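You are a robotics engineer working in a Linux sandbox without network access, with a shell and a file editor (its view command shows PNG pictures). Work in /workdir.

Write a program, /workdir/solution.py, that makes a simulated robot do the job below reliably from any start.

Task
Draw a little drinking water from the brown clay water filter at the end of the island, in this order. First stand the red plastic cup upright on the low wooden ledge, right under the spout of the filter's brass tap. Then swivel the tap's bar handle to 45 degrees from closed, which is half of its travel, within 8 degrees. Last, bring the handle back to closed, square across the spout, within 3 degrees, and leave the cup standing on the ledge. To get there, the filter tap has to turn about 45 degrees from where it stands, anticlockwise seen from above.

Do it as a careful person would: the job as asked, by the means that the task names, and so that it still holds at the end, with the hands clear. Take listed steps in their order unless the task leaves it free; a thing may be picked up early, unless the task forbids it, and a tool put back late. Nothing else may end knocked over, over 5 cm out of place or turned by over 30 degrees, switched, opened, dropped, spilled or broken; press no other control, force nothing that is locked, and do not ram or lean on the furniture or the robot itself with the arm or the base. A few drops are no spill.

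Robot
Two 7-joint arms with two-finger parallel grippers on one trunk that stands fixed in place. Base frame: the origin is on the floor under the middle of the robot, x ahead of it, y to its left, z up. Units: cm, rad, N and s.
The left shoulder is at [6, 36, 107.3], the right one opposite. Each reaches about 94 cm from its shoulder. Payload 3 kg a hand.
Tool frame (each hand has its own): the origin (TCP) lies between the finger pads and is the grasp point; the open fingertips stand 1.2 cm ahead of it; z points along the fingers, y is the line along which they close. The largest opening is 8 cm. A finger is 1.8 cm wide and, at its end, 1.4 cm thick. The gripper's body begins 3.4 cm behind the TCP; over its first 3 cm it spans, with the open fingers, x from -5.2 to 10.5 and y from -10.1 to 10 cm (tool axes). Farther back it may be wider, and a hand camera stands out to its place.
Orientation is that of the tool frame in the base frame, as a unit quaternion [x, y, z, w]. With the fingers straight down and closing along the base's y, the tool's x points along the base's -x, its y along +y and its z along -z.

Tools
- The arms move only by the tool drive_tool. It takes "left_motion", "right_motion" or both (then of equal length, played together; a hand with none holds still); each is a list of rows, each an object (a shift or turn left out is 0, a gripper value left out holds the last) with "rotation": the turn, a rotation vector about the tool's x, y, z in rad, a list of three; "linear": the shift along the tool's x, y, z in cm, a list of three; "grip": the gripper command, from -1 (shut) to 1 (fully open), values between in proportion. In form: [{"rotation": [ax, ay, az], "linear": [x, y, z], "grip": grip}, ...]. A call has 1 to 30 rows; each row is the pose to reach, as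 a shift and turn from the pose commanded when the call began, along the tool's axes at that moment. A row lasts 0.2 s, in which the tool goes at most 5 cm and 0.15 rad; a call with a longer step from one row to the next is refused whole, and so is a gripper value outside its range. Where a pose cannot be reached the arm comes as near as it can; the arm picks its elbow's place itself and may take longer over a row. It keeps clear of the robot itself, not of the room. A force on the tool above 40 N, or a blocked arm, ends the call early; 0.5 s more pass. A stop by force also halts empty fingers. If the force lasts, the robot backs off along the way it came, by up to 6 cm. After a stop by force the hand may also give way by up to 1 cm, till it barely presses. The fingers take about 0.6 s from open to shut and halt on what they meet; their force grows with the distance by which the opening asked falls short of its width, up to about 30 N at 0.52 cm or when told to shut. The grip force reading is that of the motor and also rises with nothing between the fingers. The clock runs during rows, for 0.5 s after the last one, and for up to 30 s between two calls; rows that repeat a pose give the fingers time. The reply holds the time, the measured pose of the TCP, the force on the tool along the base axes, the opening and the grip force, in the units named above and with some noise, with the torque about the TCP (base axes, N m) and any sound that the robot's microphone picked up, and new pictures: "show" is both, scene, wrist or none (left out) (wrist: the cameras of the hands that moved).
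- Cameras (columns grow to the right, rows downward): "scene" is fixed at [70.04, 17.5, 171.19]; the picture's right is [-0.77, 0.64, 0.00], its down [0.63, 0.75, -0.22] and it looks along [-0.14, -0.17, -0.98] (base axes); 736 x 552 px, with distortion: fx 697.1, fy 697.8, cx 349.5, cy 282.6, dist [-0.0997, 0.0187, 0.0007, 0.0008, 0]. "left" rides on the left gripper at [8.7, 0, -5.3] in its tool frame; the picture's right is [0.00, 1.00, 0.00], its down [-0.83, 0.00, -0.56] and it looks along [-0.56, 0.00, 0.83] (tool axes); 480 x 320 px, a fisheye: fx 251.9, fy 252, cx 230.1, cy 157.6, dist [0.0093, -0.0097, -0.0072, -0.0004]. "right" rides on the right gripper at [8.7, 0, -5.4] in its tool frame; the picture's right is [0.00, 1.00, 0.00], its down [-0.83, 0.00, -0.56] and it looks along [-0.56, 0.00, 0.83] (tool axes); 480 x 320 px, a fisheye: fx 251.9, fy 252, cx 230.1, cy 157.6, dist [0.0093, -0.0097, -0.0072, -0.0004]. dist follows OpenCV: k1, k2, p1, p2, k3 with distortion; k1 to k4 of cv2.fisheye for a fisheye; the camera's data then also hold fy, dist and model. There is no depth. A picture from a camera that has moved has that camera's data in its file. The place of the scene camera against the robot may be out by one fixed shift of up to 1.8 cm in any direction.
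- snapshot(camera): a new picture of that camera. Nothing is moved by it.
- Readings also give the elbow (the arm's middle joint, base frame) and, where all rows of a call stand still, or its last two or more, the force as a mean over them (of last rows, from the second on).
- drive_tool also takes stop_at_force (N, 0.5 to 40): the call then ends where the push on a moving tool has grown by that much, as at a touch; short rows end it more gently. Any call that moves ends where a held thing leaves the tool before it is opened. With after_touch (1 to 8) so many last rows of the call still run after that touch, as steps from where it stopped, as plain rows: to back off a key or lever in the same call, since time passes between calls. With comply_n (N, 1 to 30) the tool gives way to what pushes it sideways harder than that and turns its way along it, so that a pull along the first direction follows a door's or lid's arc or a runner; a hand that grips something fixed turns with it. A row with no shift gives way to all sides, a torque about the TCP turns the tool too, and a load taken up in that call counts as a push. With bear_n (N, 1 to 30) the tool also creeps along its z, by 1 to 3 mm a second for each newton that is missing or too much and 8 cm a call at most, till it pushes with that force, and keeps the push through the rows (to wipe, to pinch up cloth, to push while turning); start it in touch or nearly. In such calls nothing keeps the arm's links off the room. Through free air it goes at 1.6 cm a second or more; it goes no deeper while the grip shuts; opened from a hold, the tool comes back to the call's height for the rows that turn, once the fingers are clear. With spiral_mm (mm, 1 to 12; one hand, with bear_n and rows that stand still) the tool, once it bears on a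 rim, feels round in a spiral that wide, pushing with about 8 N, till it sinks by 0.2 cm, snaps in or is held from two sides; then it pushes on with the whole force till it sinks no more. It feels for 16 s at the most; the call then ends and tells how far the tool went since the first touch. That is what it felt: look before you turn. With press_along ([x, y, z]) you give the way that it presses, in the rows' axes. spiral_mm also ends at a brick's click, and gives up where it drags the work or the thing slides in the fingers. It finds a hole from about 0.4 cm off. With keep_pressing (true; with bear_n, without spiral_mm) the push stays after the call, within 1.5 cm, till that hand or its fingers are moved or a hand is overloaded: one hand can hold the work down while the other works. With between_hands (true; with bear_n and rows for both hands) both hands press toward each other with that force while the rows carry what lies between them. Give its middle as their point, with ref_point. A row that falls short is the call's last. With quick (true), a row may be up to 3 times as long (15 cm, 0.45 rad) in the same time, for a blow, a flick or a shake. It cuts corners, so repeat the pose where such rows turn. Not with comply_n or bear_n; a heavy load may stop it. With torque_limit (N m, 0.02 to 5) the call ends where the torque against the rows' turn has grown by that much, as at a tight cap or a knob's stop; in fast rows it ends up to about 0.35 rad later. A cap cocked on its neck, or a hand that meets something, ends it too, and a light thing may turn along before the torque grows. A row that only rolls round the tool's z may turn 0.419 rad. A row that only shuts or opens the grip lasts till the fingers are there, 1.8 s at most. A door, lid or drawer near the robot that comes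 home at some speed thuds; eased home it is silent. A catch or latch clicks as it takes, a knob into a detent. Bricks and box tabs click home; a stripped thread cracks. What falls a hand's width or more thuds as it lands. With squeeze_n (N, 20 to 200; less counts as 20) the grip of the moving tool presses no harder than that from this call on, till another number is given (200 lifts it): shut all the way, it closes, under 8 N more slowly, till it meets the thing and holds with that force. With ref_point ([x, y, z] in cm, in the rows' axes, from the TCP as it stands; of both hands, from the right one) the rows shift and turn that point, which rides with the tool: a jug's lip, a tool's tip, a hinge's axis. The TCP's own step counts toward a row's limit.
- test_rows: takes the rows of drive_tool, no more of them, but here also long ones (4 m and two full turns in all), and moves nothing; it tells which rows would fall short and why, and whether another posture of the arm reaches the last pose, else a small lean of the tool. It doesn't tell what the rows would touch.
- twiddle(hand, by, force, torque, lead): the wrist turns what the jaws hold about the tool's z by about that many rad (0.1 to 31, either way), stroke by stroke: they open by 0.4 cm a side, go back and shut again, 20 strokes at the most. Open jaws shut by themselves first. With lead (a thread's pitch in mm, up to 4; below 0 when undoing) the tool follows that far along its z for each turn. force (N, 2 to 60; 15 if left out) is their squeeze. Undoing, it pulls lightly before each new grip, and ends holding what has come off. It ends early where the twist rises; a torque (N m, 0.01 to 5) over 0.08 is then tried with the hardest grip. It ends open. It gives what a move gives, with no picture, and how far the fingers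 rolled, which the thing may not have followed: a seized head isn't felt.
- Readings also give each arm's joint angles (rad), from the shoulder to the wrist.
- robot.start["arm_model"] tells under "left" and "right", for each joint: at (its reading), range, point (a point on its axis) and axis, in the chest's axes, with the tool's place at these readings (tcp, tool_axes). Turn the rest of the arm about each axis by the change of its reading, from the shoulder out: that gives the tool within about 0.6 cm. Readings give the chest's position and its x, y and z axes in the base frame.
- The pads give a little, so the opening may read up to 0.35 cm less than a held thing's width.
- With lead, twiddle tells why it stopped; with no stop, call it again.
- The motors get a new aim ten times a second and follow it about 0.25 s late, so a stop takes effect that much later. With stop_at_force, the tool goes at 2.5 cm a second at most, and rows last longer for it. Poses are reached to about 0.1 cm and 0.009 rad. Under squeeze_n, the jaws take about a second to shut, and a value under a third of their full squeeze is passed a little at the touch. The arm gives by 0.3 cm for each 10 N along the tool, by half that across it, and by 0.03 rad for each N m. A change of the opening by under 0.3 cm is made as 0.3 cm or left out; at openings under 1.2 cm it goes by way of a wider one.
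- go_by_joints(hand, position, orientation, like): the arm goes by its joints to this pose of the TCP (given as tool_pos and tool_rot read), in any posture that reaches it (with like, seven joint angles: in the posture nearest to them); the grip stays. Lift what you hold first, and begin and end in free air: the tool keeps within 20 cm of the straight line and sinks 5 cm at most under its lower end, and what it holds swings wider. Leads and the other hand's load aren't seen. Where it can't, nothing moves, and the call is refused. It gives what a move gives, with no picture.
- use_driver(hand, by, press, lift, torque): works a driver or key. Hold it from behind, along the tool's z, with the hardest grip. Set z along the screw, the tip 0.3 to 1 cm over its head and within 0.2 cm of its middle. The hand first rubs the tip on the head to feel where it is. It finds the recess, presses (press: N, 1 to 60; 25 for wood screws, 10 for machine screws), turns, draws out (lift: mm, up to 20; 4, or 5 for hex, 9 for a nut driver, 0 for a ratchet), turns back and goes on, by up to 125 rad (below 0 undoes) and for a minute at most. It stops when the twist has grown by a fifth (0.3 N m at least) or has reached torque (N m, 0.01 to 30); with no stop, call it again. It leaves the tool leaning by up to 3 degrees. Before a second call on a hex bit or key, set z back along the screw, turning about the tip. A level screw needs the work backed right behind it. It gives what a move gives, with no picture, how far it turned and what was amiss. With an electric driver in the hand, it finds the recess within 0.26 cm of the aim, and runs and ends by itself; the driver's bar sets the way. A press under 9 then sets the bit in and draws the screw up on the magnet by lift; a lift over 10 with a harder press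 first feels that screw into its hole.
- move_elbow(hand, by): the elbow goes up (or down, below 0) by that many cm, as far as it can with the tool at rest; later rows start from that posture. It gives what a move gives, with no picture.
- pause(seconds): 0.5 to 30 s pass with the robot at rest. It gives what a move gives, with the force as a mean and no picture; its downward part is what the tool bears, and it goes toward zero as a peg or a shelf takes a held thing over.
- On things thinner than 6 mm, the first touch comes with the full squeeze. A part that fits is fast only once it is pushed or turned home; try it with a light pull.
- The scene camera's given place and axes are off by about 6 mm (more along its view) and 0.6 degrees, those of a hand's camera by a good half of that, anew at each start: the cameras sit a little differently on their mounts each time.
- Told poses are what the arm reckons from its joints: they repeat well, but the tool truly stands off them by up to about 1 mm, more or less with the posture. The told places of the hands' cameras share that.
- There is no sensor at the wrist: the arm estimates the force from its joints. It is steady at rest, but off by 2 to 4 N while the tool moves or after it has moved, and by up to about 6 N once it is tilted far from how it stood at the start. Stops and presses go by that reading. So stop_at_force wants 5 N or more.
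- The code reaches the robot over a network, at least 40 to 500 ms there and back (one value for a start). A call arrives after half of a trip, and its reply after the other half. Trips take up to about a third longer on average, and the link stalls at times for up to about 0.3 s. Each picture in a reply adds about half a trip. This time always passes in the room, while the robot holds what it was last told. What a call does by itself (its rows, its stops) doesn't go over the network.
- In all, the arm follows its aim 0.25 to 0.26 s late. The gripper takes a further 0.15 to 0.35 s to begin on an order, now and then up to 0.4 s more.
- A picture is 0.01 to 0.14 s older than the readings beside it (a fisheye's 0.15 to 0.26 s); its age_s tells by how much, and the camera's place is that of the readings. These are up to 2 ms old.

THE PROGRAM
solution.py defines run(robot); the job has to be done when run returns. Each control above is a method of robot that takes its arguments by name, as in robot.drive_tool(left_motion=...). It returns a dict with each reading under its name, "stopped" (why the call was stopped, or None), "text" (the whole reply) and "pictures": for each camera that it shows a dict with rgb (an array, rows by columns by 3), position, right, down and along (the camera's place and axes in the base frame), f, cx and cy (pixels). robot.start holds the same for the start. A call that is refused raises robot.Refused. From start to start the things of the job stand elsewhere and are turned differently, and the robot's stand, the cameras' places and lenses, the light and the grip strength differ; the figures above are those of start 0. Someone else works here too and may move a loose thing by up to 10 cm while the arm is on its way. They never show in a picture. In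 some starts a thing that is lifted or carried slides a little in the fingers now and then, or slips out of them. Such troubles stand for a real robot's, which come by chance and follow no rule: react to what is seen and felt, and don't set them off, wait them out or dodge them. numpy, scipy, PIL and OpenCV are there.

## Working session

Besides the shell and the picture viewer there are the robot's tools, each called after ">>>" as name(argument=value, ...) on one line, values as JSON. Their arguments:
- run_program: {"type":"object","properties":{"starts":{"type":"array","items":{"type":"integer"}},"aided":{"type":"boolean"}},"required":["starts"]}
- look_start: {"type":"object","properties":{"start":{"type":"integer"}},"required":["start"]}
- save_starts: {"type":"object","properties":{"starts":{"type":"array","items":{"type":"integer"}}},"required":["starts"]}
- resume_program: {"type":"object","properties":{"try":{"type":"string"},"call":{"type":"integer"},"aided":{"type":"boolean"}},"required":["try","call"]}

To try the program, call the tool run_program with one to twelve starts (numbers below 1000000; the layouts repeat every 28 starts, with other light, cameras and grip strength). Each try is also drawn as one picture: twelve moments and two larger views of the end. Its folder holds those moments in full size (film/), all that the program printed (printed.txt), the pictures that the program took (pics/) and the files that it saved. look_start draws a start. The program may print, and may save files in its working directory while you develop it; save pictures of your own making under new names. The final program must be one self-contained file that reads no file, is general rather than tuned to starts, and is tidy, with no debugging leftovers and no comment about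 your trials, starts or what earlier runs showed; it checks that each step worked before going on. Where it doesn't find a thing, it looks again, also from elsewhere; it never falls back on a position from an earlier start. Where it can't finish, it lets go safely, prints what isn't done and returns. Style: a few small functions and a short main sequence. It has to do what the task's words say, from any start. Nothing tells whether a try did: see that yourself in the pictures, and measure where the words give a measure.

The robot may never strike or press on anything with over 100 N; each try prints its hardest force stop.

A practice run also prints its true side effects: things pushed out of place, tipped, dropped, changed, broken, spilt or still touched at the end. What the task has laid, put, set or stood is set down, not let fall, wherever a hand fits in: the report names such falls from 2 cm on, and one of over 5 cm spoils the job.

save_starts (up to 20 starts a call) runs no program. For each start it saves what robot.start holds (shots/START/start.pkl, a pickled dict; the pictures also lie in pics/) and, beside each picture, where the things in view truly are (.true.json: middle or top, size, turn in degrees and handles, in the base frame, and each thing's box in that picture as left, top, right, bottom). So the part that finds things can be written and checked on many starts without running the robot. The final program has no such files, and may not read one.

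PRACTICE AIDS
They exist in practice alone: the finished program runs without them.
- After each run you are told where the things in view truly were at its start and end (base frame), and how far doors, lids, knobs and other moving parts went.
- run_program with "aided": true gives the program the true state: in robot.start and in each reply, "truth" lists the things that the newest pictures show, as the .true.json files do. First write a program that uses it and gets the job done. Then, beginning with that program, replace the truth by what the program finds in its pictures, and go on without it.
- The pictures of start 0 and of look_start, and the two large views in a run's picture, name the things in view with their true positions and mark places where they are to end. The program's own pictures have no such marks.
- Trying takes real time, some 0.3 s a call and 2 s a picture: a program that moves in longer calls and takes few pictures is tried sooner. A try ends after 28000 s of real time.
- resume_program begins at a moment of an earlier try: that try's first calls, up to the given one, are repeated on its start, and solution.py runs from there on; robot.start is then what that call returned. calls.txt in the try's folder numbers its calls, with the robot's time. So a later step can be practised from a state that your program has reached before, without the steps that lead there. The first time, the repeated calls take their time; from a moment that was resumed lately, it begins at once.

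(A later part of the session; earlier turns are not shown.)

View /workdir/ends030.png

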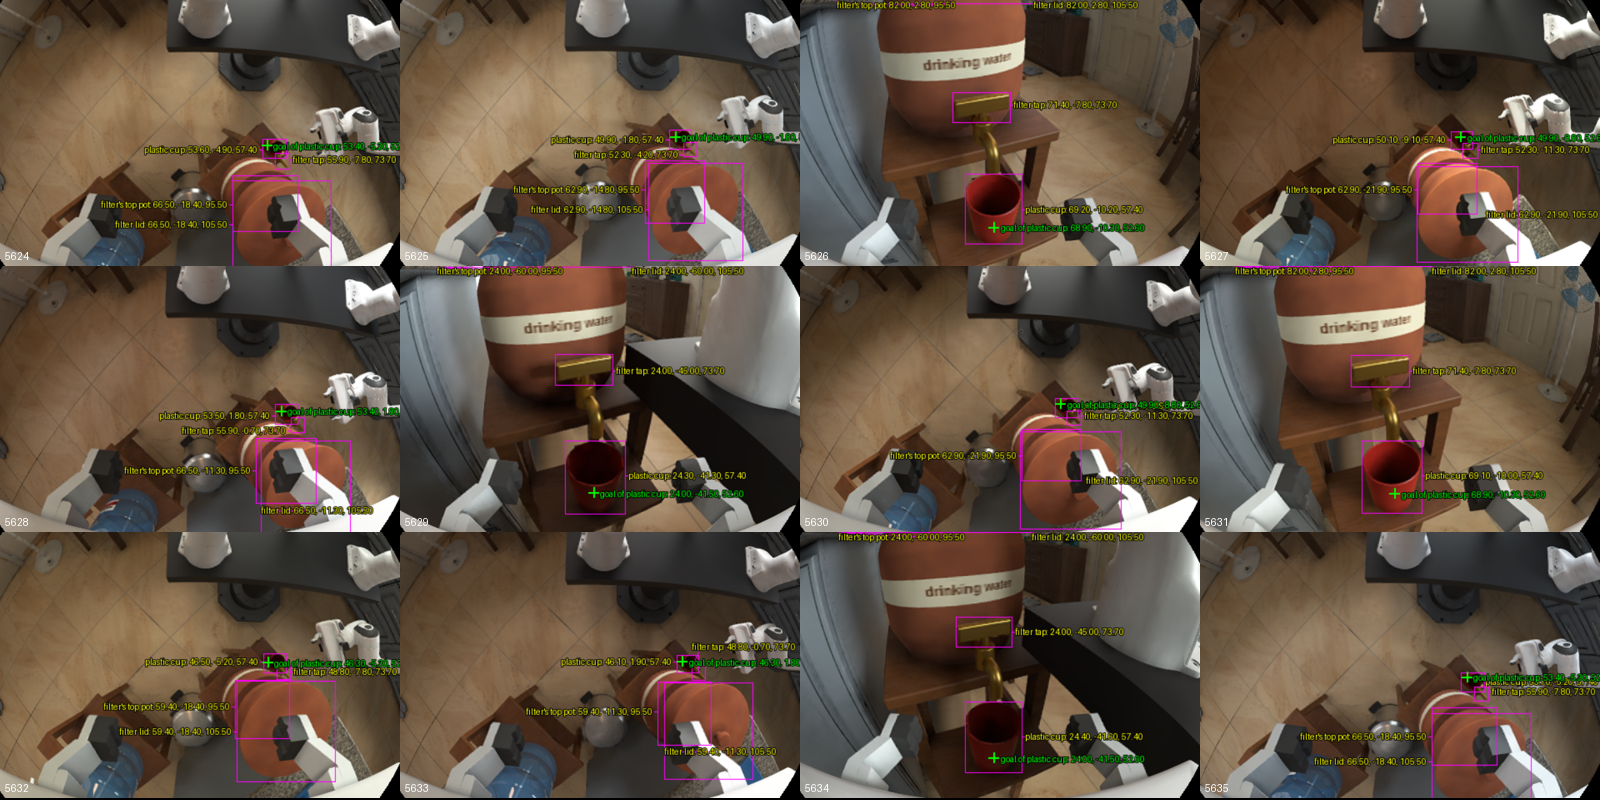

